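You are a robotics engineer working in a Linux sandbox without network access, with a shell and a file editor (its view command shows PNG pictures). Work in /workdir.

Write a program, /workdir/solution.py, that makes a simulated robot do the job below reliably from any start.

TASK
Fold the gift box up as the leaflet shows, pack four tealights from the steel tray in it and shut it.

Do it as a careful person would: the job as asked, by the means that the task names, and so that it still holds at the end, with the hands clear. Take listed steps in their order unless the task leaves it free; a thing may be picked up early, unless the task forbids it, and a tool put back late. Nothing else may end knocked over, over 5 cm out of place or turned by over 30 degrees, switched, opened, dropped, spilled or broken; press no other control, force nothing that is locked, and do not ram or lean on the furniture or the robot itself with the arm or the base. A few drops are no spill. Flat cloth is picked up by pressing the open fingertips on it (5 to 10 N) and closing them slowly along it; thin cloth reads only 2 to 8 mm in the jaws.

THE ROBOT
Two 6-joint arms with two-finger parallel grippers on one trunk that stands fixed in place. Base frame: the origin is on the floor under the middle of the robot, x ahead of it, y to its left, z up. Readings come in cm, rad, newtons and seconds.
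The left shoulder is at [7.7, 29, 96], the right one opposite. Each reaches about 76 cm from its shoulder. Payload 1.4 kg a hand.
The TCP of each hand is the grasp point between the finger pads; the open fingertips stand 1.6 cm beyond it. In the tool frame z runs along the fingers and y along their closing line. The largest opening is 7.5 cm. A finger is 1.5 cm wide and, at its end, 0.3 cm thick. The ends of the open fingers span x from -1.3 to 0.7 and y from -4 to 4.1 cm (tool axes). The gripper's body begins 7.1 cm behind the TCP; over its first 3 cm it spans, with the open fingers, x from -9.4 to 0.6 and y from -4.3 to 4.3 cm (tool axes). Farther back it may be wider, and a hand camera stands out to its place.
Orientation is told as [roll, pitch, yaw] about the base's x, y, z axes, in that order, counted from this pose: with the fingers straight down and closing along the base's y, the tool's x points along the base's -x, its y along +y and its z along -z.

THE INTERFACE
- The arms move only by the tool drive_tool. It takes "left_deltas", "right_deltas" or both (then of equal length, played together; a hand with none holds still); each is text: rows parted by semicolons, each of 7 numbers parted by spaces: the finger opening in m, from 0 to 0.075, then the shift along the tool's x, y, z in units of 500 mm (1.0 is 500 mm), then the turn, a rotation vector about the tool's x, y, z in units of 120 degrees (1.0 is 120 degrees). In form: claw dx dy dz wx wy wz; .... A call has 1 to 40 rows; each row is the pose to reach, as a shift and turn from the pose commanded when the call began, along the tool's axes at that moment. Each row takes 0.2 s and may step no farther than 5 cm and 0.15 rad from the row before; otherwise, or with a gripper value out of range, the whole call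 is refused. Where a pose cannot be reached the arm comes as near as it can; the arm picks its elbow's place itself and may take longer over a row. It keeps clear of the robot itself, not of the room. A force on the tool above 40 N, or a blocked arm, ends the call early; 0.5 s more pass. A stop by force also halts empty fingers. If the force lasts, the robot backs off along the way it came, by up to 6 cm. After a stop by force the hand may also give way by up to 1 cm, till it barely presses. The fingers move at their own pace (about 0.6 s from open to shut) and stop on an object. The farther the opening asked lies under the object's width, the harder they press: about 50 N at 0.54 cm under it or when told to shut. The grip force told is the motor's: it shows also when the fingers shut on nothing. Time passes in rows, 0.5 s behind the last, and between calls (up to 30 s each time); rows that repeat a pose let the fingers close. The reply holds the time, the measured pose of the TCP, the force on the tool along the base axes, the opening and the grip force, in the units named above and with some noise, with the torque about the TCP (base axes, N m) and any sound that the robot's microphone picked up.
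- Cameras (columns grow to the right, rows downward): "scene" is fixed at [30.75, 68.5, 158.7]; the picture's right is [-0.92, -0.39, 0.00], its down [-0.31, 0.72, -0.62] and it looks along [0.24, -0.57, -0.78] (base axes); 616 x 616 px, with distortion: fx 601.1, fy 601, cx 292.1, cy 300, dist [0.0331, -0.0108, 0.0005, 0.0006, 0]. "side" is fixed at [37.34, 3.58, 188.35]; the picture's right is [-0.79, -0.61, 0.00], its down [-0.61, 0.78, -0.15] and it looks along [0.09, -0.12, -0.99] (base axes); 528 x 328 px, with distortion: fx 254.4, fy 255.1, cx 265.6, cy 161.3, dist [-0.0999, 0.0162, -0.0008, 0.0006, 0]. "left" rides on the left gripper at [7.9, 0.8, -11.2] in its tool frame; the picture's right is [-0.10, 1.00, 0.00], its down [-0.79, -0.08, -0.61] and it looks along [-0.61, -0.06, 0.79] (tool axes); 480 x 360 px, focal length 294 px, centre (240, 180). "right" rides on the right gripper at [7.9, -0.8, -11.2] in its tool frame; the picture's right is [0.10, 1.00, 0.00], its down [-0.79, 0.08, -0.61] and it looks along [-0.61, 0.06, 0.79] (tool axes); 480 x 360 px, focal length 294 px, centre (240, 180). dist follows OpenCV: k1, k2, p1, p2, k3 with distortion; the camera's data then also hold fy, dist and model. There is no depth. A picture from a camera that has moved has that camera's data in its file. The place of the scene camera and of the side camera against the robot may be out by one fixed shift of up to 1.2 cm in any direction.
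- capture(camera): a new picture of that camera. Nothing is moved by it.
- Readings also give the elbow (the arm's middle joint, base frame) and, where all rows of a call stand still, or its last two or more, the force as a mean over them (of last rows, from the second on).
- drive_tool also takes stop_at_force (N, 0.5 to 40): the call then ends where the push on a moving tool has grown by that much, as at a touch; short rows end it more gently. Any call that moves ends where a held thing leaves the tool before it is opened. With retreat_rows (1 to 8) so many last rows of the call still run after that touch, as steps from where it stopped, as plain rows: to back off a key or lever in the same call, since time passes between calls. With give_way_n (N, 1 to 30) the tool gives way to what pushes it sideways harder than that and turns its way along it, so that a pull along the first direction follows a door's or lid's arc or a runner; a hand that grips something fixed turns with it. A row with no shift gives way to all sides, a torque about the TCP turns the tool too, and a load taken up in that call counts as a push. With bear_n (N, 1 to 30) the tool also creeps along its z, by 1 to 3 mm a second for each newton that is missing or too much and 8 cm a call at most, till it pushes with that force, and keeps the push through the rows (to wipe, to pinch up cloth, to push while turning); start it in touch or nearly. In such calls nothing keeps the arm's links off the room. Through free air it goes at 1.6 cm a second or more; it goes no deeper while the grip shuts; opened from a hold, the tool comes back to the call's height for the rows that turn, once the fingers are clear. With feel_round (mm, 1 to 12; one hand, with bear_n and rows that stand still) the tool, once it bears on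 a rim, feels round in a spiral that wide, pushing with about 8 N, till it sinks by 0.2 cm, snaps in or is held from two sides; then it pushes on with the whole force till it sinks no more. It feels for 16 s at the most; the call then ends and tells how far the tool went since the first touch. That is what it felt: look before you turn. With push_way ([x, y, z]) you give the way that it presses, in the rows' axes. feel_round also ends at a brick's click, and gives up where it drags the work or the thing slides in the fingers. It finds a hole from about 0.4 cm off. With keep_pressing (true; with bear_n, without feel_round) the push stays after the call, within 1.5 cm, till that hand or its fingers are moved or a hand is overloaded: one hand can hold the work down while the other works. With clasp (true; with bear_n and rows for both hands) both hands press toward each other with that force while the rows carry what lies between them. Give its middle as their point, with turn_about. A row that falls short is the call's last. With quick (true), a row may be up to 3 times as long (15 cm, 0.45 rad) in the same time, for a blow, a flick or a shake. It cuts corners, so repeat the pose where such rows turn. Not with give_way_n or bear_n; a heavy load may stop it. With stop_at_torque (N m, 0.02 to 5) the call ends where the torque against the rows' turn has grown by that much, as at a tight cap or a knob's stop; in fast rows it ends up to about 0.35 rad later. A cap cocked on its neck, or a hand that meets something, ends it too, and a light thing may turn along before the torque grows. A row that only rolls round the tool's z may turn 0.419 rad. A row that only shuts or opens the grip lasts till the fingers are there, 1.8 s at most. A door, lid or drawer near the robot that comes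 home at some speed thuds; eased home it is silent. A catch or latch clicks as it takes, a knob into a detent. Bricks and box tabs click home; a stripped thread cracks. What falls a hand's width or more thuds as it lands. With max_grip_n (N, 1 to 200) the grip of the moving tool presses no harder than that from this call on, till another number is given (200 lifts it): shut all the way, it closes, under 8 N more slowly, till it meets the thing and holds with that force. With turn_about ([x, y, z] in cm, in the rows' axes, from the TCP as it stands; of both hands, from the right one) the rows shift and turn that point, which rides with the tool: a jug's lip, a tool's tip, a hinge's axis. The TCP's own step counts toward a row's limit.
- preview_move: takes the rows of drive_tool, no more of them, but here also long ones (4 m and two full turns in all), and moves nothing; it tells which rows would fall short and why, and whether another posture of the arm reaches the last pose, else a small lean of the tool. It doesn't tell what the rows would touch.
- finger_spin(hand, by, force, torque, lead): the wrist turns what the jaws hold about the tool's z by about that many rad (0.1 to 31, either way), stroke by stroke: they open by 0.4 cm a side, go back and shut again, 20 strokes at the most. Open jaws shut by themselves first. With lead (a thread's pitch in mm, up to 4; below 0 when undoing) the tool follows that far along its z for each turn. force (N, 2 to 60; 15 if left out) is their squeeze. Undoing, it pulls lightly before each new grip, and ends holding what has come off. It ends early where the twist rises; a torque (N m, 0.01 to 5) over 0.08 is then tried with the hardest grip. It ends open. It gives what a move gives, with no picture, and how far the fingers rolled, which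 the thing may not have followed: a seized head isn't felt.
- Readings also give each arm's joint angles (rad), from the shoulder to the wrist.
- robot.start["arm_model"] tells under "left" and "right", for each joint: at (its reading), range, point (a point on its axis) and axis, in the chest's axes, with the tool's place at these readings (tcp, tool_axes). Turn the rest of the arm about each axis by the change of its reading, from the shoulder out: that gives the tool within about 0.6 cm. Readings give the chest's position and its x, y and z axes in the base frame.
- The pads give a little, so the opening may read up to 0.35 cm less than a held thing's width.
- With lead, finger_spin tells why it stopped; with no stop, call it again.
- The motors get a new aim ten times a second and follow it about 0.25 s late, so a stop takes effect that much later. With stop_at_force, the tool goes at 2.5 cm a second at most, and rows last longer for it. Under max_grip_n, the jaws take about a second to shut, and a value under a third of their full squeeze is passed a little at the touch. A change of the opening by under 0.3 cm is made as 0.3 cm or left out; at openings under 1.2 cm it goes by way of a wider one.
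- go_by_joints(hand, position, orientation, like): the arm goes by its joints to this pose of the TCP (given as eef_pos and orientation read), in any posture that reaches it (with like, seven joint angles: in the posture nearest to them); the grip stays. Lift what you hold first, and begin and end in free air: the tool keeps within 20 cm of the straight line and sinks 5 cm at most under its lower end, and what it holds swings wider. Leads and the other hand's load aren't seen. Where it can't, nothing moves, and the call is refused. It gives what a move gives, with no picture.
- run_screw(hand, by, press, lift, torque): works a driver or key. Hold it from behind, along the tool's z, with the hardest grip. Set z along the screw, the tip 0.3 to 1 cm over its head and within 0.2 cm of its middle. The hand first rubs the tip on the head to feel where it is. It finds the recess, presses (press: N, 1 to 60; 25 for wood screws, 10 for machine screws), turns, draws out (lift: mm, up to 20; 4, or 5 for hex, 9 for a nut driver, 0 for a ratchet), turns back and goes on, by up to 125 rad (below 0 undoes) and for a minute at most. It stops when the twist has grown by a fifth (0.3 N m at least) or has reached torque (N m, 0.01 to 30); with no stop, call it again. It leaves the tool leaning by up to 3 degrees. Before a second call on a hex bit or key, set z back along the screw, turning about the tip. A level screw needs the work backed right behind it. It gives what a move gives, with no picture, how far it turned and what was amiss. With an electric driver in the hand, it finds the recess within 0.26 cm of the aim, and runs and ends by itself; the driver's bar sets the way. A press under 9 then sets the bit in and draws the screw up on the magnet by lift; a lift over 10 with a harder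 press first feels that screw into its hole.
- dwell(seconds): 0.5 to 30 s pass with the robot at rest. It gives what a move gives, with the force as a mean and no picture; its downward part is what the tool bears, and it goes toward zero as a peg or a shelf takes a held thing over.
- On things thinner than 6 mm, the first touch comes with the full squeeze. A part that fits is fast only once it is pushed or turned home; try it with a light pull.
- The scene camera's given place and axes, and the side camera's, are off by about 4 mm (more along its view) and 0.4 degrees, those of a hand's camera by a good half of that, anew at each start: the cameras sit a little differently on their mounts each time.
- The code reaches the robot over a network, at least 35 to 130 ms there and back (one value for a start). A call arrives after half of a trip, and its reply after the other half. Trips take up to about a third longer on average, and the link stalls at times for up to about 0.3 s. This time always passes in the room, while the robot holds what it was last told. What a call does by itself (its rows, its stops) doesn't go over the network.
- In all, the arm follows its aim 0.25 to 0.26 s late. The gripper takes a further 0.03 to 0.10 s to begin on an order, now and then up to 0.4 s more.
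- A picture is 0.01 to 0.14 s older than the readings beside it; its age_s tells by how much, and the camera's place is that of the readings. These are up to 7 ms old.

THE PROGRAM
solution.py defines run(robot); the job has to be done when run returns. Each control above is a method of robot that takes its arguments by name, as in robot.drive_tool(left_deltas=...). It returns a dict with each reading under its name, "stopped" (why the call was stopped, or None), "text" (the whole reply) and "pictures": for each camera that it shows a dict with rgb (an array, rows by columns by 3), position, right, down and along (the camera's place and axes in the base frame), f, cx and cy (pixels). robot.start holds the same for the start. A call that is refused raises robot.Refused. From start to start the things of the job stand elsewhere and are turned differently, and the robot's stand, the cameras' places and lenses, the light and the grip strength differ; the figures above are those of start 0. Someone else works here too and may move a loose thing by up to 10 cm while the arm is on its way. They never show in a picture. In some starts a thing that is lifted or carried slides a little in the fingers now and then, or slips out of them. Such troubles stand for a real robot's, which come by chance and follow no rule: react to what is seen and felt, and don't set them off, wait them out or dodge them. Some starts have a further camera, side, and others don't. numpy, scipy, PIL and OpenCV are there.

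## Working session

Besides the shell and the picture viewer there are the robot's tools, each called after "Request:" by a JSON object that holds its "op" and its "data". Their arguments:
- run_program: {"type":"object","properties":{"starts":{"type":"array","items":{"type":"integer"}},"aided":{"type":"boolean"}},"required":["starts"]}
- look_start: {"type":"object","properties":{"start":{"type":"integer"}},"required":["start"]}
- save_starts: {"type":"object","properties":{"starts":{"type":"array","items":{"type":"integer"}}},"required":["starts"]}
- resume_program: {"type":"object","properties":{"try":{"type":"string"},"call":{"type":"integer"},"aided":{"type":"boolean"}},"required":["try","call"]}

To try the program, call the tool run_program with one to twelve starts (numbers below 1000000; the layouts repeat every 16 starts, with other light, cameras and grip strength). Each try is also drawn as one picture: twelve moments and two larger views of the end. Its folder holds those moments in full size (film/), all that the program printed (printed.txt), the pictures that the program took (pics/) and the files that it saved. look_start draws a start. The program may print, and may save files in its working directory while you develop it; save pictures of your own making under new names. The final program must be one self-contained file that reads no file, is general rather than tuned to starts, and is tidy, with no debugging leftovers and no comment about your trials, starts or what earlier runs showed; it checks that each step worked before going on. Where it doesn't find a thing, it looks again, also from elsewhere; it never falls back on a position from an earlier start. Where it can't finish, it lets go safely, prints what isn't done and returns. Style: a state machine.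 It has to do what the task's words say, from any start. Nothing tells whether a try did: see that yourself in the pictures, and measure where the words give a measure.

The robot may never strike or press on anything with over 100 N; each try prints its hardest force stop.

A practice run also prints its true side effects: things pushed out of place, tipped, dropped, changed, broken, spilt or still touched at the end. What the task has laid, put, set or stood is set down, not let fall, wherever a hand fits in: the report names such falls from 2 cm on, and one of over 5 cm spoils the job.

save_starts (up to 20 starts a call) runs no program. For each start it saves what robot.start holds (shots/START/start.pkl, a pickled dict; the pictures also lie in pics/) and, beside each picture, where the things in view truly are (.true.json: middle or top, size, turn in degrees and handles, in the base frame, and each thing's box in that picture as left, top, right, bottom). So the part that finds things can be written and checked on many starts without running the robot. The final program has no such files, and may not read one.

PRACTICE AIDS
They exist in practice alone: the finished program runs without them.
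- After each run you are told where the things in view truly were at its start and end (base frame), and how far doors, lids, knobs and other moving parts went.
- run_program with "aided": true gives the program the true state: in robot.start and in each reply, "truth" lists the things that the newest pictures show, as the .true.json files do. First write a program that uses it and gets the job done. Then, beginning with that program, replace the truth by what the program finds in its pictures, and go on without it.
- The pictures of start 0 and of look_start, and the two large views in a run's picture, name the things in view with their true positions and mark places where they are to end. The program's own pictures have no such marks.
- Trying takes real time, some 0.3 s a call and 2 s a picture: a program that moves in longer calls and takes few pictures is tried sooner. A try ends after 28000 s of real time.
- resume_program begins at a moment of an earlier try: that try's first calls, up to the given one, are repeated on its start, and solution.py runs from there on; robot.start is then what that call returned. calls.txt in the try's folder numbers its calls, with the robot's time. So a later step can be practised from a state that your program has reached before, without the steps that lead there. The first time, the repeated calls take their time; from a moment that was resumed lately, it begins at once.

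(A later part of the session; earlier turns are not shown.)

```bash
cd /workdir; cat src/c_pictures.py src/d_belief.py
```

```text
# ---------------------------------------------------------------- pictures

class View:
    """A picture with its lens, and the arm readings that go with it."""

    def __init__(self, name, picture, joints, gaps):
        self.name, self.joints, self.gaps = name, joints, gaps
        self.rgb = picture["rgb"]
        axes = np.c_[picture["right"], picture["down"], picture["along"]]
        self.told = pose(Rotation.from_matrix(axes).as_matrix(), picture["position"])
        self.focal = np.array([picture["f"], picture.get("fy", picture["f"])])
        self.centre = np.array([picture["cx"], picture["cy"]]) - 0.5
        self.dist = picture.get("dist")
        light = np.log(cv2.GaussianBlur(self.rgb.astype(np.float32), (0, 0), 0.7) + 8)
        # Red over blue, red over green and brightness, all as logarithms.
        self.tones = np.dstack([light[..., 0] - light[..., 2], light[..., 0] - light[..., 1],
                                light.mean(-1)])
        self.card = self.card_tone()

    def card_tone(self):
        tones = self.tones.reshape(-1, 3)[::7]
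        warm, red, bright = tones.T
        brown = (warm > 0.25) & (warm < 0.85) & (red > 0.08) & (red < 0.33) & (bright > 4.3)
        if brown.sum() < 30:
            return np.array([0.48, 0.18, 5.0])
        tone = np.array([np.percentile(warm[brown], 70, method="nearest"), 0, 0])
        for _ in range(3):
            tone = np.median(tones[brown & (np.abs(warm - tone[0]) < 0.09)], 0)
        return tone

    def is_card(self, tones):
        warm, red, bright = np.moveaxis(tones - self.card, -1, 0)
        return (warm > -0.15) & (warm < 0.35) & (np.abs(red - 0.02) < 0.11) & (bright > -1.3)

    def distortion(self, xy):
        k1, k2, p1, p2, k3 = self.dist
        x, y = xy[..., 0], xy[..., 1]
        r = np.minimum(x * x + y * y, 3.0)
        gain = k1 * r + k2 * r ** 2 + k3 * r ** 3
        return np.stack([x * gain + 2 * p1 * x * y + p2 * (r + 2 * x * x),
                         y * gain + p1 * (r + 2 * y * y) + 2 * p2 * x * y], -1)

    def project(self, camera, points):
        local = apply(inverse(camera), points)
        xy = local[..., :2] / np.maximum(local[..., 2:], 1e-3)
        if self.dist is not None:
            xy = xy + self.distortion(xy)
        return np.where(local[..., 2:] > 1, xy * self.focal + self.centre, -1e4)

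    def rays(self, camera, pixels):
        seen = xy = (np.asarray(pixels, float) - self.centre) / self.focal
        if self.dist is not None:
            for _ in range(8):
                xy = seen - self.distortion(xy)
        return xy @ camera[:3, :2].T + camera[:3, 2]

    def inside(self, pixels, margin=4):
        size = np.array(self.rgb.shape[1::-1])
        return ((pixels > margin) & (pixels < size - 1 - margin)).all(-1)

    def sample(self, pixels):
        pixels = pixels.astype(np.float32)
        return cv2.remap(self.tones, pixels[..., 0], pixels[..., 1], cv2.INTER_LINEAR,
                         borderMode=cv2.BORDER_REPLICATE)

    def chart(self, camera, grid):
        """The tones at a grid of points, and which of those lie in the picture."""
        pixels = self.project(camera, grid)
        return self.sample(pixels), self.inside(pixels)

    def card_edges(self, camera, poses):
        """The card's edges that should show: points, pixels, outward normals in the picture,
        panel indices, and whether more card lies behind them."""
        parts = [(apply(poses[name], panel.samples), panel.tangents @ poses[name][:3, :3].T,
                  np.tile(poses[name][:3, 2], (len(panel.samples), 1)),
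                  np.full(len(panel.samples), i)) for i, (name, panel) in enumerate(PANELS.items())]
        points, tangents, faces, index = (np.concatenate(part) for part in zip(*parts))
        sight = points - camera[:3, 3]
        from_above = (sight * faces).sum(1) < 0
        from_outside = (sight * np.cross(tangents, faces)).sum(1) < 0
        points = points + faces * CARD * (from_above != from_outside)[:, None]
        pixels = self.project(camera, points)
        keep = self.inside(pixels)
        points, tangents, index, pixels, from_above = (
            a[keep] for a in (points, tangents, index, pixels, from_above))
        along = self.project(camera, points + 0.05 * tangents) - pixels
        along /= np.linalg.norm(along, axis=1)[:, None] + 1e-9
        normals = np.c_[-along[:, 1], along[:, 0]] * np.where(from_above, 1, -1)[:, None]
        probes = np.vstack([pixels + step * normals for step in (-1.0, 2.5, 5.0)])
        hit, depth = (a.reshape(3, -1)
                      for a in first_hits(poses, camera[:3, 3], self.rays(camera, probes)))
        free = (hit[1] < 0) & (hit[2] < 0)
        backed = (hit[1] >= 0) & (hit[2] >= 0) & (depth[1] > depth[0] + 2.0)
        keep = (hit[0] == index) & (free | backed)
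        return points[keep], pixels[keep], normals[keep], index[keep], backed[keep]

    def find_edges(self, pixels, normals, backed, reach):
        """How far along its normal each edge is found, and whether it is found."""
        steps = np.arange(-reach - 3, reach + 3.01, 0.5)
        lines = pixels[:, None] + steps[:, None] * normals[:, None]
        along = np.c_[-normals[:, 1], normals[:, 0]][:, None]
        tones = sum(self.sample(lines + k * along) for k in (-1.5, 0, 1.5)) / 3
        near = (tones[:, :-12] + tones[:, 2:-10]) / 2
        far = (tones[:, 12:] + tones[:, 10:-2]) / 2
        change = tones[:, 8:-4] - tones[:, 4:-8]
        steps = steps[6:-6]
        onto_table = (self.is_card(near) & (near[..., 0] - far[..., 0] > 0.1)
                      & (far[..., 2] > self.card[2] - 0.7))
        onto_card = self.is_card(near) & self.is_card(far)
        score = np.where(backed[:, None], onto_card * np.abs(change[..., 2]) * 1.4,
                         onto_table * (change[..., 2] - 0.8 * change[..., 0]))
        best = np.argmax(score * (1 - 0.4 * (steps / reach) ** 2), 1)
        peak = np.clip(best, 1, len(steps) - 2)
        a, b, c = (score[np.arange(len(pixels)), peak + k] for k in (-1, 0, 1))
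        fine = np.clip(0.5 * (c - a) / np.maximum(2 * b - a - c, 1e-6), -0.5, 0.5)
        return steps[peak] + 0.5 * fine, (best == peak) & (b > 0.1)

    def on_level(self, camera, pixels, height):
        """Where the pixels' rays meet a level plane."""
        rays = self.rays(camera, pixels)
        return camera[:3, 3] + rays * (height - camera[2, 3]) / np.minimum(rays[..., 2:], -0.05)

    def find_tealights(self, camera, height):
        """The middles of pale discs of wax in pink rings, the wax lying at that height."""
        warm, red, _ = np.moveaxis(self.tones, -1, 0)
        pink = (red > 0.4) & (red > warm + 0.03)
        labels, count = ndimage.label(ndimage.binary_fill_holes(pink) & ~pink)
        middles = []
        for i, window in enumerate(ndimage.find_objects(labels)):
            rows, columns = np.nonzero(labels[window] == i + 1)
            if len(rows) < 6:
                continue
            pixels = np.c_[columns + window[1].start, rows + window[0].start]
            points = self.on_level(camera, pixels, height)
            radii = 2 * np.sqrt(np.maximum(np.linalg.eigvalsh(np.cov(points[:, :2].T)), 0))
            if radii[0] > 0.65 * radii[1] and 0.8 < radii.mean() < 2.0:
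                middles.append(points.mean(0))
        return middles

    def find_fingertip(self, expected):
        """The end of a dark finger that enters the picture from below, or None."""
        left, top = np.round(expected).astype(int) - 16
        bright = self.tones[top:top + 40, left:left + 33, 2]
        dark, ground = np.percentile(bright[-6:], 20), np.median(bright[:8])
        if ground - dark < 0.7 or bright[:5].min() < ground - 0.35:
            return None
        labels, _ = ndimage.label(np.exp(bright) < (np.exp(dark) + np.exp(ground)) / 2)
        rows, columns = np.nonzero(labels == np.bincount(labels[-1][labels[-1] > 0]).argmax())
        end = columns[rows <= rows.min() + 3]
        if np.ptp(end) > 13:
            return None
        return np.array([left + end.mean(), top + rows.min() - 0.5])


# ---------------------------------------------------------------- finding shapes on the table

CELL = 0.5  # the side of a chart's cell
TRAY_SIZE, TRAY_RIM, TRAY_FLOOR, WAX = (17.0, 19.0), 1.2, 0.4, 2.1


def level_grid(middle, half, height):
    steps = np.arange(-round(half / CELL), round(half / CELL) + 1) * CELL
    x, y = np.meshgrid(middle[0] + steps, middle[1] + steps)
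    return np.dstack([x, y, np.full_like(x, height)])


def stencil(polygons, half):
    """A chart that is 1 inside the polygons; their origin is its middle."""
    cells = round(half / CELL)
    chart = np.zeros((2 * cells + 1, 2 * cells + 1), np.float32)
    for polygon in polygons:
        corners = np.round((np.clip(polygon, -200, 200) / CELL + cells) * 8).astype(np.int32)
        cv2.fillConvexPoly(chart, corners, 1.0, shift=3)
    return chart


def best_match(pairs, turns):
    """The shift and turn at which patterns agree best with their charts, and how well."""
    scores = 0
    for chart, pattern in pairs:
        middle = (len(pattern) // 2,) * 2
        scores = scores + np.array([cv2.matchTemplate(chart.astype(np.float32), cv2.warpAffine(
            pattern, cv2.getRotationMatrix2D(middle, -float(turn), 1), pattern.shape), cv2.TM_CCORR)
            for turn in turns])
    k, row, column = np.unravel_index(scores.argmax(), scores.shape)
    return (np.array([column, row]) - scores.shape[1] // 2) * CELL, turns[k], scores.max()


def find_tray(view, camera, near, table):
    """The middle of a rim of the tray's size, or None."""
    tones, shown = view.chart(camera, level_grid(near, 28, table + TRAY_RIM))
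    rough = cv2.morphologyEx(tones[..., 2], cv2.MORPH_GRADIENT, np.ones((2, 2), np.uint8))
    rough = np.minimum(rough / 0.3, 1)
    corners = np.array([(1, 1), (-1, 1), (-1, -1), (1, -1)])
    rim, outside, around = (stencil([corners * (np.array(TRAY_SIZE) / 2 + grown)], 16)
                            - stencil([corners * (np.array(TRAY_SIZE) / 2 + grown - 1)], 16)
                            for grown in (0.25, 1.75, 2.75))
    pattern = rim / rim.sum() - (outside + around) / (outside + around).sum()
    offset, _, score = best_match([(rough * shown, pattern)], np.arange(0, 180, 3))
    return np.r_[near[:2] + offset, table + TRAY_FLOOR] if score > 0.33 else None


# ---------------------------------------------------------------- belief

WORKSPACE = (45, 10, 74)  # the middle of the search, at the usual height of a table


class Belief:
    """An iterated Kalman filter over the box's place, its creases, the table's height,
    and the errors of the joint readings and of the cameras' mounts."""

    PLACE, TABLE, ANGLES, JITTER = slice(0, 3), 3, slice(4, 18), slice(18, 24)
    OFFSETS = {"left": slice(24, 30), "right": slice(30, 36)}
    MOUNTS = {"left": slice(36, 42), "right": slice(42, 48),
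              "scene": slice(48, 54), "side": slice(54, 60)}
    JITTER_SPREAD = [0.1] * 3 + [0.004] * 3

    def __init__(self, chains):
        self.chains = chains
        self.guesses = [{}]  # sets of angles that the last deed may have left, the likeliest first
        self.x = np.zeros(60)
        self.x[:4] = WORKSPACE[0], WORKSPACE[1], 0, WORKSPACE[2]
        spread = np.zeros(60)
        spread[self.PLACE], spread[self.TABLE] = [2, 2, 0.05], 2.0
        spread[self.ANGLES], spread[self.JITTER] = 0.002, self.JITTER_SPREAD
        for hand in HANDS:
            spread[self.OFFSETS[hand]] = np.radians([1.0, 2.0, 2.5, 3.5, 2.0, 2.5])
            spread[self.MOUNTS[hand]] = [0.2, 0.2, 0.3] + [0.005] * 3
        for name in ("scene", "side"):
            spread[self.MOUNTS[name]] = [0.8, 0.8, 1.0] + [0.007] * 3
        self.cov = np.diag(spread ** 2)

    # -- what is believed

    @property
    def table(self):
        return self.x[self.TABLE]

    @property
    def box(self):
        return pose(rotation([0, 0, self.x[2]]), [self.x[0], self.x[1], self.table])

    @property
    def angles(self):
        return dict(zip(HINGES, np.degrees(self.x[self.ANGLES])))

    def poses(self):
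        return panel_poses(self.box, self.angles)

    def doubt(self, hinge):
        i = self.ANGLES.start + HINGES.index(hinge)
        return np.degrees(np.sqrt(self.cov[i, i]))

    def offsets(self, hand):
        return self.x[self.OFFSETS[hand]]

    def camera(self, view):
        """The camera's pose, and how each unknown would move it."""
        twists = np.zeros((len(self.x), 6))
        mount, jitter = self.x[self.MOUNTS[view.name]], self.x[self.JITTER]
        camera = view.told @ pose(rotation(mount[3:]), mount[:3])
        if view.name in HANDS:
            chain, q = self.chains[view.name], view.joints[view.name]
            tip, points, axes = chain.forward(q + self.offsets(view.name))
            camera = tip @ pose(rotation(jitter[3:]), jitter[:3]) @ inverse(chain.tip(q)) @ camera
            twists[self.OFFSETS[view.name]] = np.c_[np.cross(points, axes), axes]
            twists[self.JITTER] = twists_at(tip[:3, :3], tip[:3, 3])
        twists[self.MOUNTS[view.name]] = twists_at(camera[:3, :3], camera[:3, 3])
        return camera, twists

    # -- what is expected after a deed

    def reset(self, index, value, spread):
        self.x[index] = value
        self.cov[index, :] = self.cov[:, index] = 0
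        index = np.arange(len(self.x))[index]
        self.cov[index, index] = np.square(spread)

    def expect_angle(self, hinge, degrees, spread):
        self.reset(self.ANGLES.start + HINGES.index(hinge), np.radians(degrees), np.radians(spread))

    def expect_fold(self, hinge, *likely):
        self.guesses = [{hinge: degrees} for degrees in (*likely, 0, 25, 50, 75, 100)]
        self.expect_shift(0.6, 2)

    def loosen(self, degrees, *hinges):
        for hinge in hinges:
            i = self.ANGLES.start + HINGES.index(hinge)
            self.cov[i, i] += np.radians(degrees) ** 2

    def expect_shift(self, spread, degrees):
        self.cov[:3, :3] += np.diag([spread, spread, np.radians(degrees)]) ** 2

    def expect_box(self, box, spread, degrees):
        self.x[self.PLACE] = box[0, 3], box[1, 3], np.arctan2(box[1, 0], box[0, 0])
        self.expect_shift(spread, degrees)

    # -- what is measured

    def measure(self, jacobian, residual, noise):
        jacobian = np.atleast_2d(jacobian)
        total = jacobian @ self.cov @ jacobian.T + noise ** 2 * np.eye(len(jacobian))
        gain = np.linalg.solve(total, jacobian @ self.cov).T
        self.x += gain @ np.atleast_1d(residual)
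        self.cov -= gain @ jacobian @ self.cov
        self.cov = (self.cov + self.cov.T) / 2

    def see_fingertips(self, view):
        """The hand's own fingertips show how its camera sits."""
        half = view.gaps[view.name] / 2
        for y in ([0.0] if half < 0.05 else [-half - 0.17, half + 0.17] if half > 2 else []):
            tip = self.chains[view.name].tip(view.joints[view.name])
            corner = apply(tip, [0.62, y, -0.1])
            mount = self.x[self.MOUNTS[view.name]]

            def pixel(m):
                return view.project(view.told @ pose(rotation(m[3:]), m[:3]), corner)

            found = view.find_fingertip(pixel(mount))
            if found is not None:
                jacobian = np.zeros((2, len(self.x)))
                jacobian[:, self.MOUNTS[view.name]] = np.transpose(
                    [(pixel(mount + 1e-3 * e) - pixel(mount)) / 1e-3 for e in np.eye(6)])
                self.measure(jacobian, found - pixel(mount), 1.5)

    def hidden(self, view, camera, points):
        """Which points lie behind an arm that does not carry the camera."""
        hidden = np.zeros(points.shape[:-1], bool)
        sight = points - camera[:3, 3]
        for hand in HANDS:
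            if hand == view.name:
                continue
            centres, radii = arm_spheres(self.chains[hand], view.joints[hand] + self.offsets(hand))
            centres = centres - camera[:3, 3]
            for centre, radius in zip(centres, radii):
                share = np.clip((sight @ centre) / (sight ** 2).sum(-1), 0, 1)
                hidden |= ((sight * share[..., None] - centre) ** 2).sum(-1) < radius ** 2
        return hidden

    def edge_rows(self, view):
        """The edges that should show, with how each unknown would move them in the picture."""
        camera, camera_twists = self.camera(view)
        poses = self.poses()
        edges = view.card_edges(camera, poses)
        clear = ~self.hidden(view, camera, edges[0])
        points, pixels, normals, index, backed = (a[clear] for a in edges)
        slope = np.stack([((view.project(camera, points + 0.01 * e) - pixels) * normals).sum(1)
                          for e in np.eye(3)], 1) / 0.01
        lever = np.c_[slope, np.cross(points, slope)]
        jacobian = -lever @ camera_twists.T
        jacobian[:, :4] = lever @ twists_at(np.eye(3), self.box[:3, 3])[[0, 1, 5, 2]].T
        axes = np.array([poses[h][:3, :3] @ PANELS[h].axis for h in HINGES])
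        pivots = np.array([apply(poses[h], PANELS[h].pivot) for h in HINGES])
        jacobian[:, self.ANGLES] = lever @ np.c_[np.cross(pivots, axes), axes].T * MOVES_WITH[index]
        noise = np.hypot(1.0, 0.15 * np.linalg.norm(slope, axis=1)) * np.where(backed, 1.5, 1)
        return pixels, normals, index, backed, jacobian, noise

    def fit(self, view):
        """Fit the card's edges in a picture. Returns, per panel, the edge points that agree
        with the fit and those that a right fit would find."""
        self.reset(self.JITTER, 0, self.JITTER_SPREAD)
        prior, information, cov = self.x.copy(), np.linalg.inv(self.cov), self.cov
        for widest in (45, 32, 22, 15, 10, 7, 5, 3, 3):
            pixels, normals, index, backed, jacobian, noise = self.edge_rows(view)
            if len(pixels) < 6:
                self.x = prior
                return np.zeros((2, len(NAMES)))
            doubt = np.sqrt(((jacobian @ self.cov) * jacobian).sum(1))
            reach = int(np.clip(3 * np.percentile(doubt, 90), 3, widest))
            offsets, found = view.find_edges(pixels, normals, backed, reach)
            found &= np.abs(offsets) < 3 * doubt + 3
            width = np.minimum(3 * doubt + 3, reach)
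            step = np.zeros(len(prior))
            for share in (1, 0.6, 0.4, 0.3):
                miss = offsets - jacobian @ step
                weight = (found / (1 + (miss / (share * width)) ** 2) ** 2
                          / np.maximum(noise, width / 3) ** 2)
                cov = np.linalg.inv(information + jacobian.T @ (jacobian * weight[:, None]))
                step = cov @ (jacobian.T @ (weight * offsets) - information @ (self.x - prior))
            self.x += step
        self.cov = (cov + cov.T) / 2
        agree = found & (np.abs(offsets - jacobian @ step) < 1.5)
        return (np.bincount(index, agree, len(NAMES)),
                np.bincount(index, np.where(backed, 0.3, 0.8), len(NAMES)))

    def search(self, views, reach, turn):
        """Where the box's silhouette fits the pictures best, within that reach and turn."""
        box, poses, pairs = self.box, self.poses(), []
        grid = level_grid(box[:2, 3], 40 + reach, self.table)
        for view in views:
            camera = self.camera(view)[0]
            tones, shown = view.chart(camera, grid)
            shown[shown] = ~self.hidden(view, camera, grid[shown])
            pale = tones[..., 2] > view.card[2] - 0.4
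            chart = np.where(view.is_card(tones), 1.0, -1.0 * pale) * shown
            rays = [apply(poses[name], panel.corners) - camera[:3, 3] for name, panel in PANELS.items()]
            inside = stencil([camera[:2, 3] - box[:2, 3] + ray[:, :2] * (self.table - camera[2, 3])
                              / np.minimum(ray[:, 2:], -1) for ray in rays], 40)
            around = cv2.dilate(inside, np.ones((13, 13), np.uint8)) - inside
            pairs.append((chart, inside - 2 * around))
        offset, turned, _ = best_match(pairs, np.arange(-turn, turn + 1, 4))
        return pose(rz(turned) @ box[:3, :3], box[:3, 3] + [*offset, 0])

    def see(self, view):
        """Take in a picture, fitting it from one guess after the other until one convinces.
        Returns whether the box was recognised; if not, the picture changes nothing."""
        if view.name in HANDS:
            self.see_fingertips(view)
        prior, fits = (self.x, self.cov), []
        for moved, guess in product((False, True), self.guesses):
            self.x, self.cov = prior[0].copy(), prior[1].copy()
            for hinge, degrees in guess.items():
                self.expect_angle(hinge, degrees, 8)
            if moved:
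                self.expect_box(self.search([view], 14, 28), 1.0, 3)
            agree, due = self.fit(view)
            doubtful = MOVES_WITH[:, [HINGES.index(hinge) for hinge in guess]].any(1)
            share = agree.sum() / max(due.sum(), 25)
            fits.append((agree.sum() - 0.6 * due.sum() - 8 * moved, share, self.x, self.cov))
            if share > 0.85 and agree[doubtful].sum() >= 0.8 * due[doubtful].sum():
                break
        _, share, self.x, self.cov = max(fits, key=lambda fit: fit[0])
        if share < 0.6:
            self.x, self.cov = prior
        elif all(self.doubt(hinge) < 6 for hinge in list(self.guesses[0])[:1]):
            self.guesses = [{}]
        return share >= 0.6


# Spheres that cover the hand: x, y, z from the fingertips, and a radius.
HAND_SPHERES = np.array([
    (-0.5, 0, -1, 1.3), (-1.5, 0, -3.5, 2.5), (-2, 0, -7, 3.5), (-6.5, 0, -7, 3.5),
    (-2, 3, -9, 3), (-2, -3, -9, 3), (-7, 3, -9, 3), (-7, -3, -9, 3),
    (-4.4, 0, -13, 3.5), (-4.4, 0, -17, 3.8), (2, 0, -12.8, 1.2), (5, 0, -12.8, 1.2),
    (7.9, 0, -12.8, 2.2)])


def arm_spheres(chain, q):
    tip, points, _ = chain.forward(q)
    links = [a + (b - a) * share for a, b in zip(points[1:4], points[2:5])
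             for share in np.linspace(0, 1, 6)]
    return (np.vstack([apply(tip, HAND_SPHERES[:, :3]), links]),
            np.r_[HAND_SPHERES[:, 3], np.full(len(links), 4.5)])
```

```bash
cd /workdir; cat src/e_arms.py
```

```text
# ---------------------------------------------------------------- moving the arms

STIFFNESS = np.array([80, 80, 80, 12, 10, 10.0])  # of the joints, N m per rad
DEAD_BAND = np.array([0.006, 0.024, 0.016, 0.026, 0.019, 0.016])  # from their friction, rad


class Stop:
    """A place on a hand's way: the tip's pose, the opening, and the force to push with
    at a point that lies `aside` along the fingers' closing line."""

    def __init__(self, tip, gap=None, force=(0, 0, 0), speed=2.5, aside=0.0):
        self.tip, self.gap, self.speed = tip, gap, speed
        self.force = np.r_[force, np.cross(aside * tip[:3, 1], force)]


class Arm:
    """Turns ways of the true fingertips into commands that allow for the joints' offsets,
    friction and softness."""

    def __init__(self, hand, chain, belief, reply):
        self.hand, self.chain, self.belief = hand, chain, belief
        self.read(reply)
        self.restart()

    def restart(self):
        self.command = self.chain.tip(self.joints)
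        self.aim, self.lead = self.joints.copy(), np.zeros(6)
        self.gap, self.force, self.extra = self.opening, np.zeros(6), np.zeros(6)

    def read(self, reply):
        self.joints = np.array(reply[self.hand + "_joint angles"])[JOINTS]
        self.opening = reply[self.hand + "_finger_gap"]
        self.squeeze = reply[self.hand + "_grip_force"]

    @property
    def tip(self):
        return self.chain.tip(self.joints + self.belief.offsets(self.hand))

    @property
    def aimed_tip(self):
        return self.chain.tip(self.aim + self.belief.offsets(self.hand))

    def solve(self, tip, near=None):
        """The joint readings at which the true fingertips stand at a pose."""
        offsets = self.belief.offsets(self.hand)
        low, high = self.chain.limits.T + offsets + [[0.06], [-0.06]]
        low[2], high[3] = 0.7 + offsets[2], 1.42 + offsets[3]
        start = self.chain.guess(tip) if near is None else near + offsets
        return self.chain.solve(tip, start, low, high) - offsets

    def posture(self, tip):
        """The true joint angles for a pose, and how far short of it they fall."""
        q = self.solve(tip) + self.belief.offsets(self.hand)
        distance, angle = apart(tip, self.chain.tip(q))
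        return q, distance + 10 * angle

    def bearing(self, point):
        return azimuth(point - self.chain.points[0])

    def radius(self, point):
        return np.linalg.norm((point - self.chain.points[0])[:2])

    def awkwardness(self, *tips):
        total = 0
        for tip in tips:
            q, shortfall = self.posture(tip)
            total += shortfall + 0.3 * abs(q[5]) + 0.004 * (self.radius(tip[:3, 3]) - 36) ** 2
        return total

    def reaching(self, point, upright_to=43):
        """A pose at a point with the camera toward the shoulder, leaning where it is far off."""
        lean = np.clip(3 * (self.radius(point) - upright_to), 0, 35)
        return pose(attitude(self.bearing(point), lean), point)

    def viewpoint(self, point, distance):
        """A pose from which the hand's camera sees a point well clear of the fingers."""
        return self.reaching(point, 42) @ shift(distance * sin(19) - 7.9, 0, 12.8 - distance * cos(19))

    def steps(self, stops):
        """Joint aims, openings and forces, one for each row."""
        tip, q, gap, force, steps = self.aimed_tip, self.aim, self.gap, self.force, []
        for stop in stops:
            end_gap = gap if stop.gap is None else stop.gap
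            distance, angle = apart(tip, stop.tip)
            count = int(np.ceil(max(distance / stop.speed, angle / min(0.13, 0.1 * stop.speed),
                                    abs(end_gap - gap) / 2.5,
                                    np.linalg.norm(stop.force[:3] - force[:3]) / 4, 0.1) - 0.05))
            for i in range(1, count + 1):
                share = i / count
                q = self.solve(between(tip, stop.tip, share), q)
                steps.append((q, gap + share * (end_gap - gap), force + share * (stop.force - force)))
            tip, gap, force = stop.tip, end_gap, stop.force
        return steps

    def command_for(self, q, lead, force):
        torque = self.chain.jacobian(q).T @ (force + self.extra) / 100
        low, high = self.chain.limits.T + [[0.005], [-0.005]]
        return self.chain.tip(np.clip(q + lead + torque / STIFFNESS, low, high))

    def commands(self, steps):
        """Lead each joint by its dead band in the way that it goes."""
        rows = []
        for q, gap, force in steps:
            rate = np.clip((q - self.aim) / 0.003, -1, 1)
            self.lead = rate * DEAD_BAND + (1 - np.abs(rate)) * self.lead * 0.7
            self.aim, self.gap, self.force = q, gap, force
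            rows.append((self.command_for(q, self.lead, force), gap))
        return rows

    def text_for(self, rows):
        """The rows (tip pose, opening) as drive_tool takes them."""
        origin, lines = TIP @ inverse(self.command), []
        for self.command, gap in rows:
            delta = origin @ self.command @ inverse(TIP)
            numbers = np.r_[np.clip(gap, 0, 7.5) / 100, delta[:3, 3] / 50,
                            rotation_vector(delta[:3, :3]) / np.radians(120)]
            lines.append(" ".join(f"{n:.6f}" for n in numbers))
        return "; ".join(lines)

    def insist(self, limit):
        """Push harder from now on, by what would take up the tip's lag."""
        jacobian = self.chain.jacobian(self.joints)[:3]
        softness = jacobian / STIFFNESS @ jacobian.T / 100
        extra = self.extra[:3] + 0.5 * np.linalg.solve(softness, (self.aimed_tip - self.tip)[:3, 3])
        self.extra[:3] = extra * min(1, limit / np.linalg.norm(extra))

    def correction(self):
        """A row that takes up what the joints still lack of their aims."""
        lack = self.aim - self.joints
        onward = np.sign(lack) * np.maximum(np.sign(lack) * self.lead + np.abs(lack), DEAD_BAND)
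        self.lead = np.where(np.abs(lack) > 0.003, np.clip(onward, -2 * DEAD_BAND, 2 * DEAD_BAND),
                             0.5 * self.lead)
        return [(self.command_for(self.aim, self.lead, self.force), self.gap)]


class Stopped(Failed):
    """A move that the robot cut short."""


class Body:
    """The robot: both arms and the cameras."""

    def __init__(self, robot):
        self.robot = robot
        start = robot.start
        chest = pose(np.array(start["chest axes"]).T, start["chest position"])
        chains = {hand: Chain(start["arm_model"][hand], chest) for hand in HANDS}
        self.belief = Belief(chains)
        self.arms = {hand: Arm(hand, chains[hand], self.belief, start) for hand in HANDS}
        self.fixed_cameras = [name for name in start["pictures"] if name not in HANDS]

    def call(self, control, **arguments):
        reply = getattr(self.robot, control)(**arguments)
        if "left_joint angles" in reply:
            for arm in self.arms.values():
                arm.read(reply)
        return reply

    def view(self, name):
        picture = self.call("capture", camera=name)["pictures"][name]
        return View(name, picture, {hand: arm.joints for hand, arm in self.arms.items()},
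                    {hand: arm.opening for hand, arm in self.arms.items()})

    def wait(self, seconds):
        self.call("dwell", seconds=seconds)

    def play(self, rows, through=True, **options):
        """Send rows (tip pose, opening) for one hand or both, split where they step too far."""
        length = max(len(r) for r in rows.values())
        rows = {hand: r + r[-1:] * (length - len(r)) for hand, r in rows.items()}
        last = {hand: self.arms[hand].command for hand in rows}
        fine = {hand: [] for hand in rows}
        to_tcp = inverse(TIP)
        for i in range(length):
            spans = [apart(last[hand] @ to_tcp, rows[hand][i][0] @ to_tcp) for hand in rows]
            parts = int(max(max(d / 4.7, a / 0.147) for d, a in spans)) + 1
            for hand in rows:
                tip, gap = rows[hand][i]
                fine[hand] += [(between(last[hand], tip, (k + 1) / parts), gap) for k in range(parts)]
                last[hand] = tip
        done, count = 0, len(next(iter(fine.values())))
        while done < count:
            reply = self.call("drive_tool", **options, **{
                hand + "_deltas": self.arms[hand].text_for(fine[hand][done:done + 40])
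                for hand in fine})
            stop = reply["stopped"] or ("out of reach" if "short by" in reply["text"] else "")
            if through and "held thing left" in stop:
                done += int(re.search(r"row (\d+)", stop)[1])
                for hand in fine:
                    self.arms[hand].command = self.arms[hand].chain.tip(self.arms[hand].joints)
                    fine[hand] = fine[hand][min(done, count - 1):]
                return self.play(fine, through, **options)
            if stop:
                for hand in fine:
                    self.arms[hand].restart()
                raise Stopped(stop)
            done += 40

    def move(self, hand, *stops, **options):
        self.move_both({hand: stops}, **options)

    def move_both(self, ways, **options):
        self.play({hand: self.arms[hand].commands(self.arms[hand].steps(stops))
                   for hand, stops in ways.items()}, **options)

    def trace(self, hand, *ways, limit=4):
        """Go along one list of stops after the other, pushing harder where the hand lags."""
        arm = self.arms[hand]
        for stops in ways:
            self.move(hand, *stops)
            arm.insist(limit)
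        arm.extra = np.zeros(6)

    def grip(self, hand, gap, force=200):
        """Move the fingers alone, and wait until they are there."""
        arm = self.arms[hand]
        arm.gap = gap
        self.play({hand: [(arm.command, gap)]}, max_grip_n=force)

    def settle(self, hand, tolerance=0.2, tries=3):
        """Bring a hand that is in free air to where it was sent."""
        arm = self.arms[hand]
        for _ in range(tries):
            if apart(arm.tip, arm.aimed_tip)[0] < tolerance:
                break
            self.play({hand: arm.correction()})

    def swing(self, hand, tip):
        """Go by the joints; this also makes the robot's own aim known again."""
        arm = self.arms[hand]
        q = arm.solve(tip)
        command = arm.chain.tip(q)
        tcp = command @ inverse(TIP)
        self.call("go_by_joints", hand=hand, position=tcp[:3, 3].tolist(),
                  orientation=Rotation.from_matrix(tcp[:3, :3] @ FINGERS_DOWN).as_euler("xyz").tolist(),
                  like=np.insert(q, 2, 0).tolist())
        arm.command, arm.aim = command, q
        arm.lead, arm.force, arm.extra = np.zeros((3, 6))


OUTER, MIDDLE, INNER = -1, 0, 1


class Section:
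    """A hand that works in the upright plane across a crease, its fingers closing in that plane:
    x runs inward from the crease, z up from the table."""

    def __init__(self, arm, hinge, along=0.0, samples=((0, 0), (0, -35))):
        """`samples` are pairs of x and lean that the hand will have to reach."""
        self.arm, self.hinge, self.along, self.trim = arm, hinge, along, 0.0
        costs = {}
        for self.yaw in (90, -90):
            costs[self.yaw] = arm.awkwardness(*[self.stop((x, 1), lean).tip for x, lean in samples])
        self.yaw = min(costs, key=costs.get)
        self.awkwardness = costs[self.yaw]

    @property
    def frame(self):
        panel = PANELS[self.hinge]
        inward = np.cross(panel.axis, [0, 0, 1])
        origin = panel.pivot * [1, 1, 0] + np.abs(panel.axis) * self.along
        return self.arm.belief.box @ pose(rz(azimuth(inward)), origin)

    @property
    def sense(self):
        return -np.sign(self.yaw)

    def stop(self, point, lean=0.0, finger=MIDDLE, gap=0.0, force=(0, 0), speed=2.5,
             opening=None, share=1.0):
        """One finger at a point, the hand leaning outward. `opening` is asked for instead of
        `gap` to squeeze; with a `share` under 1 the other finger bears part of the force."""
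        x, z = np.asarray(point) - finger * gap / 2 * np.array([cos(lean), sin(lean)])
        frame = self.frame
        tip = frame @ pose(ry(-lean - self.trim) @ attitude(self.yaw), (x, 0, z))
        return Stop(tip, gap if opening is None else opening, frame[:3, :3] @ [force[0], 0, force[1]],
                    speed, finger * self.sense * share * gap / 2)

    def where(self, finger):
        """Where a finger has got to, and how the hand leans."""
        tip = inverse(self.frame) @ self.arm.tip
        across = self.sense * tip[:3, 1]
        point = tip[:3, 3] + finger * across * self.arm.opening / 2
        return point[[0, 2]], np.degrees(np.arcsin(across[2]))
```

```bash
cd /workdir; cat src/f_folding.py
```

```text
# ---------------------------------------------------------------- deeds of the hands

def side_of(hinge):
    return 1 if hinge.endswith("+") else -1


def raised(stop, height, speed=2.5):
    return Stop(shift(z=height) @ stop.tip, stop.gap, speed=speed)


def backed_off(stop, distance, speed=2.5):
    return Stop(stop.tip @ shift(z=-distance), stop.gap, speed=speed)


def clearance(spheres, others):
    distances = np.linalg.norm(spheres[0][:, None] - others[0], axis=2)
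    return (distances - spheres[1][:, None] - others[1]).min()


class Hands(Body):
    """What the hands can do to the card, the tray and the tealights."""

    HOVER = (-1, 8.5)  # over a crease: clear of a standing wall, and near enough to see it well

    def __init__(self, robot):
        super().__init__(robot)
        self.parked, self.holding, self.work_place = set(), set(), None

    # -- getting about

    def look(self, hand):
        """Bring the belief up to date with the hand's camera. Returns the picture."""
        view = self.view(hand)
        if not self.belief.see(view):
            raise Lost("the box is not where it was")
        if self.work_place is not None and not self.box_is_at(self.work_place):
            raise Failed("the box has left its place")
        return view

    def box_is_at(self, place):
        distance, angle = apart(self.belief.box, place)
        return distance < 3.5 and np.degrees(angle) < 10

    def rise(self, hand):
        arm = self.arms[hand]
        tops = [apply(m, PANELS[name].corners)[:, 2].max() for name, m in self.belief.poses().items()]
        lack = max(self.belief.table + 11, max(tops) + 4) - arm.aimed_tip[2, 3]
        self.holding.discard(hand)
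        if lack > 1:
            self.move(hand, Stop(arm.aimed_tip), Stop(shift(z=lack) @ arm.aimed_tip))

    def park(self, hand):
        if hand not in self.parked:
            self.rise(hand)
            aside = 42 if hand == "left" else -42
            self.swing(hand, pose(attitude(0), (30, aside, self.belief.table + 24)))
            self.parked.add(hand)

    def approach(self, hand, tip, gap=None):
        """Bring a hand over its work; the other one makes way, unless it holds the box."""
        for other in set(HANDS) - {hand} - self.holding:
            self.park(other)
        self.rise(hand)
        self.parked.discard(hand)
        self.swing(hand, tip)
        if gap is not None:
            self.move(hand, Stop(tip, gap), max_grip_n=200)

    def let_go(self, hand):
        arm = self.arms[hand]
        if hand not in self.parked:
            arm.extra, arm.gap = np.zeros(6), arm.opening
            self.move(hand, Stop(arm.tip, min(7.5, arm.opening + 2), speed=1))
            self.rise(hand)

    # -- raising a panel with one hand

    def press_down(self, cut, foot):
        """Set the inner finger on the card, `foot` inside the crease, and the outer one on the
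        table. Returns where the inner one has come to stand."""
        hand, cut.trim = cut.arm.hand, 0.0
        self.move(hand, cut.stop(self.HOVER, gap=7.5), cut.stop((foot - 3.75, 1), gap=7.5))
        self.settle(hand)
        self.move(hand, cut.stop((foot, CARD), 2, INNER, 7.5, speed=0.7),
                  cut.stop((foot, CARD), 2, INNER, 7.5, (0, -20), 1, share=0))
        point, lean = cut.where(INNER)
        cut.trim = lean - 2
        return point[0]

    def release(self, cut, foot, lean, end_lean, gap):
        """Open, so that the panel springs back, and draw the hand out."""
        cut.arm.gap = cut.arm.opening
        free = cut.stop((foot, CARD), end_lean, INNER, gap, speed=1)
        ways = [cut.stop((foot, CARD), lean, INNER, gap, (0, -17), 0.5),
                cut.stop((foot, CARD), end_lean, INNER, gap, (0, -8), 1), free, backed_off(free, 5)]
        cut.trim = 0.0
        self.move(cut.arm.hand, *ways, cut.stop(self.HOVER, gap=7.5))

    def pinch(self, cut, length, angle, most=35, top=120, end=None, foot=7.0):
        """The inner finger holds the card down; the outer one catches the panel's edge and lifts
        it, up to `top`, as the hand tilts by `most`. Closing then folds it on, to `end`.
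        Returns whether the edge stayed on the finger."""
        hand, flat = cut.arm.hand, angle < 5
        foot = self.press_down(cut, min(foot, (7.0 if flat else 6.7) - length * cos(angle)))
        span, share = foot + length * cos(angle), 0.4 if flat else 0.9
        catch = cut.stop((foot, CARD), 2, INNER, span, (0, -26), 1, span - 2, share)
        self.move(hand, cut.stop((foot, CARD), 2, INNER, 7.5, (0, -26), 1, share=share), *[catch] * 5,
                  max_grip_n=16 if end is None else 14)
        if cut.arm.opening < span - 1.3:
            self.release(cut, foot, 2, 2, 7.5)
            return False
        if flat:
            foot = cut.arm.opening - length
        way, overlap = [], length * sin(angle)
        for fold in np.arange(angle, top, 5):
            edge = np.array([foot + length * cos(fold), length * sin(fold)])
            chord = np.linalg.norm(edge)
            tilt = (azimuth(edge) - np.degrees(np.arcsin(overlap / chord))
                    - 2 * max(0, 1 - (fold - angle) / 30))
            if tilt > most:
                break
            way.append((tilt, np.sqrt(chord ** 2 - overlap ** 2)))
            if fold - tilt > 65:
                break
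        (tilt, gap), least = way[-1], 0.0
        if end is not None:
            least = max(0.0, foot * cos(tilt) + length * cos(end - tilt))
            way += [(tilt, g) for g in np.linspace(gap, least + CARD, 7)[1:]]
        stops = [cut.stop((foot, CARD), -t, INNER, g, (0, -30), 0.6, max(g - 2, least)) for t, g in way]
        chunk = 10 if flat else 5
        for i in range(0, len(stops), chunk):
            self.move(hand, *stops[i:i + chunk])
        kept = cut.arm.opening > way[-1][1] - 1.2
        self.release(cut, foot, -tilt, -tilt, 6.5)
        return kept

    def flatten(self, cut, length, angle, end, foot, seconds):
        """Lay a standing panel over on the card, so that it springs back to about upright."""
        hand = cut.arm.hand
        foot = self.press_down(cut, min(foot, 6.7 - length * cos(angle)))

        def stop(fold, tilt, speed):
            if fold - tilt < 90:
                gap = foot * cos(tilt) + length * cos(fold - tilt) - 0.25
            else:
                gap = (foot * sin(fold) + CARD / 2 * (1 + cos(fold))
                       - 0.3 * cos(fold - tilt)) / sin(fold - tilt) - 0.4
            return cut.stop((foot, CARD), -tilt, INNER, gap, (0, -26), speed)

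        self.move(hand, cut.stop((foot, CARD), 0, INNER, 7.5, (0, -26), 1), stop(angle, 5, 1), max_grip_n=25)
        for fold in np.linspace(angle, end, 5)[1:]:
            tilt = min(28, 5 + (fold - angle) / 2)
            self.move(hand, stop(fold, tilt, 0.6))
        if seconds:
            self.wait(seconds)
        self.release(cut, foot, -tilt, -10, 7.5)

    def fold_up(self, cut, length, enough, end=None, foot=4.6, seconds=0):
        """Pinch a panel, round after round, until it stays at `enough`. Card springs back, so
        the last round lays it over to `end`; without one the crease keeps most of its spring."""
        hand, hinge, belief = cut.arm.hand, cut.hinge, self.belief
        self.approach(hand, cut.stop((-1, 14)).tip)
        self.look(hand)
        self.move(hand, cut.stop(self.HOVER, gap=7.5))
        for _ in range(9):
            self.look(hand)
            angle = max(0.0, belief.angles[hinge])
            if angle >= enough:
                return
            belief.loosen(2, *[name for name in HINGES if PANELS[name].parent == hinge])
            if angle < 8:
                belief.expect_fold(hinge, 14)
                if not self.pinch(cut, length, 0.0 if angle < 5 else angle, most=30, top=40):
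                    belief.guesses.insert(0, {hinge: angle})
            elif angle < 22:
                belief.expect_fold(hinge, 32, angle)
                self.pinch(cut, length, angle)
            elif end is None:
                belief.expect_fold(hinge, 50, angle)
                self.pinch(cut, length, angle, most=25, end=100, foot=3.4)
            elif angle < 55:
                belief.expect_fold(hinge, 75, angle)
                self.pinch(cut, length, angle, most=36, end=135, foot=3.4)
            else:
                belief.expect_fold(hinge, 86, angle)
                self.flatten(cut, length, angle, end, foot, seconds)
                end = min(end + 6, 172)
        raise Failed(f"the {hinge} does not stay up")

    def right_wall(self, hand, hinge):
        """Push a side wall that has sagged outward back past the upright."""
        cut = Section(self.arms[hand], hinge, -2, [(2, 0)])
        edge = -WALL * cos(min(90, self.belief.angles[hinge]))

        def stop(x, z, speed=2.5):
            return cut.stop((x, z), 0, OUTER, 4, speed=speed)

        self.approach(hand, stop(edge - 1.5, 11).tip, 4)
        self.belief.expect_fold(hinge, 85)
        self.move(hand, stop(edge - 1.5, 7), stop(edge - 1.5, 3.2), stop(edge - 0.5, 3.2))
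        self.trace(hand, [stop(-0.2, 3.2, 1)], [stop(0.5, 3.2, 1)])
        self.wait(5)
        self.move(hand, stop(-1.7, 3.2, 1), stop(-1.7, 10))
        self.look(hand)

    # -- moving and holding the box

    def carry(self, goal):
        """Take the box by a standing side wall and slide it to a place."""
        belief = self.belief

        def cost(cut):
            there = goal @ inverse(belief.box) @ cut.stop((0, 1.8)).tip
            return cut.awkwardness + cut.arm.awkwardness(there) + 0.05 * abs(cut.along - 2)

        cut = min((Section(arm, hinge, along, [(0, 0)]) for arm in self.arms.values()
                   for hinge in ("side+", "side-") if belief.angles[hinge] > 60
                   for along in (-4, 0, 4)), key=cost)
        hand, arm = cut.arm.hand, cut.arm
        self.approach(hand, cut.stop((0, 10)).tip, 4)
        self.look(hand)
        lean = 90 - belief.angles[cut.hinge]
        point = on_panels([90 - lean], [1.7], 0)
        grasp = cut.stop(point, lean, gap=4, speed=1.5)
        self.move(hand, raised(grasp, 7), backed_off(grasp, 4), grasp)
        self.settle(hand)
        self.grip(hand, 0, 40)
        if arm.opening > 0.8:
            raise Failed("the side wall is not between the fingers")
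        held, end = inverse(arm.tip) @ belief.box, Stop(goal @ inverse(belief.box) @ grasp.tip, 0)
        try:
            self.move(hand, raised(Stop(grasp.tip), 0.3), raised(end, 0.3, 1.5), end, through=False)
            self.settle(hand)
        finally:
            belief.expect_box(arm.tip @ held, 1.0, 4)
            belief.loosen(3, cut.hinge)
        self.move(hand, Stop(end.tip, 4), Stop(end.tip, 4), raised(Stop(end.tip), 9))
        self.look(hand)

    def hold_floor(self, hand, busy):
        """Press the floor down with shut fingers, leaning away from the other hand's `busy` poses."""
        arm, belief = self.arms[hand], self.belief
        other = next(a for a in self.arms.values() if a is not arm)
        taken = [np.concatenate(part) for part in zip(
            *[arm_spheres(other.chain, other.posture(tip)[0]) for tip in busy])]
        card = np.vstack([apply(m, PANELS[name].samples) for name, m in belief.poses().items()])
        card = card[card[:, 2] > belief.table + 1]
        choices = []
        for x, roll, toward, lean in product((-3, 0, 3), (-90, -45, 0, 45, 90), range(-60, 61, 30), (20, 35)):
            point = apply(belief.box, (x, 6, 0.2))
            tip = pose(attitude(arm.bearing(point) + roll, lean, toward - roll), point)
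            q, shortfall = arm.posture(tip)
            centres, radii = arm_spheres(arm.chain, q)
            room = min(clearance((centres[1:], radii[1:]), (card, 0)),
                       (centres[3:, 2] - radii[3:]).min() - belief.table)
            choices.append((min(clearance((centres, radii), taken), 4) + 2 * min(room, 1.5)
                            - 5 * shortfall - 0.02 * lean - 0.005 * abs(roll), inverse(belief.box) @ tip))
        grasp = max(choices, key=lambda choice: choice[0])[1]
        self.approach(hand, shift(z=11) @ belief.box @ grasp, 0)
        self.look(hand)
        tip = belief.box @ grasp
        self.move(hand, Stop(shift(z=8) @ tip), Stop(shift(z=2) @ tip), Stop(tip, speed=1),
                  Stop(tip, force=(0, 0, -22)))
        self.holding.add(hand)

    def hold_front(self, hand):
        """Take the rolled front wall between the fingers."""
        cut = Section(self.arms[hand], "front")
        self.approach(hand, cut.stop((0.33, 10)).tip, 4)
        self.look(hand)
        self.move(hand, cut.stop((0.33, 8), gap=4), cut.stop((0.33, 1.5), gap=4))
        self.settle(hand)
        grasp = cut.stop((0.33, 1.5))
        self.move(hand, grasp, grasp, cut.stop((0.33, 1.5), force=(0, -5)), max_grip_n=30)
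        self.belief.expect_shift(0.3, 1.5)
        self.holding.add(hand)

    # -- the ears

    def ear_stop(self, arm, hinge, fold, off=0.0):
        """A fingertip low on an ear's outer face, where the side wall bears the push best."""
        belief, side, end = self.belief, side_of(hinge), -1 if "front" in hinge else 1
        ear = panel_poses(belief.box, {**belief.angles, hinge: fold})[hinge]
        length = np.ptp(PANELS[hinge].corners[:, 1])
        point = apply(ear, (side * (HALF_WIDTH + 1), end * (EAR_CREASE + 0.7 * length), -off))
        point[2] = belief.table + 1.2
        outward, away, bearing = azimuth(-ear[:3, 2]), azimuth(end * belief.box[:3, 1]), arm.bearing(point)
        wanted = wrap(away - bearing) + (wrap(outward - away) if fold > 90 else 0)
        yaw = bearing + np.clip(wanted, -108, 108)
        lean = np.interp(fold, (110, 135), (0, 22)) * sin(min(90, 1.5 * abs(bearing + wanted - yaw)))
        gap = np.interp(fold, (100, 120), (4, 0))
        finger = np.sign(side * belief.box[:3, 0] @ attitude(away)[:, 1])
        return Stop(pose(attitude(yaw, lean, outward + 180 - yaw), point) @ shift(-0.7, -finger * gap / 2),
                    gap, speed=1.5)

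    def fold_ear(self, hand, hinge, enough):
        """Sweep an ear inward, far past its place, until it stays at `enough`."""
        arm, belief = self.arms[hand], self.belief

        def stop(fold, off=0.0):
            return self.ear_stop(arm, hinge, fold, off)

        self.approach(hand, raised(stop(belief.angles[hinge], 1.5), 10).tip, 4)
        self.look(hand)
        for end in (155, 162, 166):
            angle = belief.angles[hinge]
            if angle >= enough:
                return
            belief.expect_fold(hinge, 80, angle)
            belief.loosen(6, PANELS[hinge].parent)
            self.move(hand, raised(stop(angle, 1.5), 8), raised(stop(angle, 1.5), 5), stop(angle, 1.5))
            self.settle(hand)
            folds = [fold for fold in (15, 40, 65, 90, 112, 134, end) if fold > angle + 5]
            self.trace(hand, *[[stop(fold - 10), stop(fold)] for fold in folds], [stop(end)])
            self.wait(2)
            self.move(hand, stop(end - 20), stop(115), stop(95), raised(stop(95), 9))
            self.look(hand)
        if belief.angles[hinge] < enough:
            raise Failed(f"the {hinge} does not stay in")

    # -- the double front wall

    # Pairs of the front wall's angle and the roll over its rim, as the three creases share them
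    # when the inner wall is pushed near its end.
    ROLL_WAY = ((15, 10), (30, 14), (46, 20), (62, 28), (74, 38), (78, 55), (79, 75), (81, 95),
                (83, 113), (85, 130))

    def front_angles(self):
        angles = self.belief.angles
        return angles["front"], angles["rim"] + angles["inner"]

    def expect_front(self, *pairs):
        self.belief.guesses = [{"front": front, "rim": 0.5 * roll, "inner": 0.5 * roll} for front, roll in pairs]
        self.belief.loosen(5, "front ear+", "front ear-", "side+", "side-")
        self.belief.expect_shift(0.4, 1.5)

    def sweep_stop(self, cut, front, roll):
        lean = np.interp(front + roll, (150, 200), (55, 30))
        return cut.stop(on_inner_wall(front, roll, 3.5), lean, OUTER, 7.5, 1.5 * heading(front + roll + 90), 1.5)

    def sweep_front(self, hand):
        """Kink the inner wall's end up, slide a finger under it and sweep the whole front up and over."""
        arm = self.arms[hand]
        cut = Section(arm, "rim")
        self.approach(hand, cut.stop((-1, 11)).tip, 7.5)
        self.look(hand)
        if sum(self.front_angles()) < 10:
            self.expect_front((0, 5))
            if not any(self.pinch(cut, RIM + INNER_WALL, 0.0, most=32, top=50) for _ in range(3)):
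                raise Failed("the inner wall's edge slips off the finger")
            self.look(hand)
        cut.hinge = "front"

        def under(x, z, force=(0, 0), speed=1.0):
            return cut.stop((x, z), 55, OUTER, 7.5, force, speed)

        self.expect_front((47, 50), (47, 15), (0, 5), (25, 25), (70, 60), (55, 85))
        self.move(hand, under(-12.5, 5, speed=3), under(-11.5, 1.2, speed=1.5))
        self.settle(hand)
        self.move(hand, under(-11.5, 0.25, (0, -4)))
        self.trace(hand, [under(-9.5, 0.25, (2, -4))], [under(-8.4, 0.25, (2, -4))], limit=3)
        self.trace(hand, *[[self.sweep_stop(cut, *pair)] for pair in self.ROLL_WAY[:-1]], limit=5)
        self.wait(3)
        self.move(hand, cut.stop(on_inner_wall(75, 75, 3.5), 45, OUTER, 7.5, speed=1.5),
                  cut.stop(on_inner_wall(55, 50, 3.5, 2), 45, OUTER, 7.5), cut.stop((-5, 14), gap=7.5))
        self.look(hand)

    def tuck_front(self, hand):
        """Roll the inner wall down with one finger while the other backs the front wall,
        then squeeze the two walls together at their feet, so that the tabs take."""
        cut = Section(self.arms[hand], "front")
        self.approach(hand, cut.stop((-5, 14)).tip, 5)
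        self.look(hand)
        start = self.front_angles()

        def astride(front, roll, off=0.2, push=2.0):
            lean = np.interp(roll, (55, 80, 97, 113, 130), (50, 40, 30, 20, 12))
            point, outward = on_inner_wall(front, roll, 3.6, off), heading(front - 90)
            gap = ((point - [0, CARD / 2]) @ outward - CARD / 2) / (outward @ [cos(lean), sin(lean)])
            gap = np.clip(gap, 4.5 if roll < 95 else 3.3, 7.5)
            return cut.stop(point, lean, INNER, gap, push * heading(min(front + roll + 100, 265)), 1 if push else 2)

        def at_foot(z, gap, force, lean=0, x=-0.1):
            return cut.stop((x, z), lean, OUTER, gap, force, 1)

        self.expect_front((90, 180), (53, 86), (70, 60), (50, 50), (70, 115), start)
        self.move(hand, astride(*start, 3, 0), astride(*start, 1, 0))
        self.settle(hand)
        self.trace(hand, *[[astride(*pair)] for pair in self.ROLL_WAY if pair[1] > min(start[1] + 5, 110)],
                   *[[at_foot(z, 3.3, (0, -2), 5, -0.3)] for z in (1.8, 0.9, 0.3, 0.2)], limit=6.5)
        for gap in (2.4, 1.8, 1.2, 0):
            self.move(hand, *[at_foot(0.35, gap, (1, -1))] * 2)
        self.trace(hand, *[[at_foot(0.35, 0, (2, 0), x=0.4)]] * 2, limit=6)
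        self.move(hand, cut.stop((0.4, 1), gap=3, speed=1.5), cut.stop((0.4, 11), gap=3))
        self.look(hand)
```

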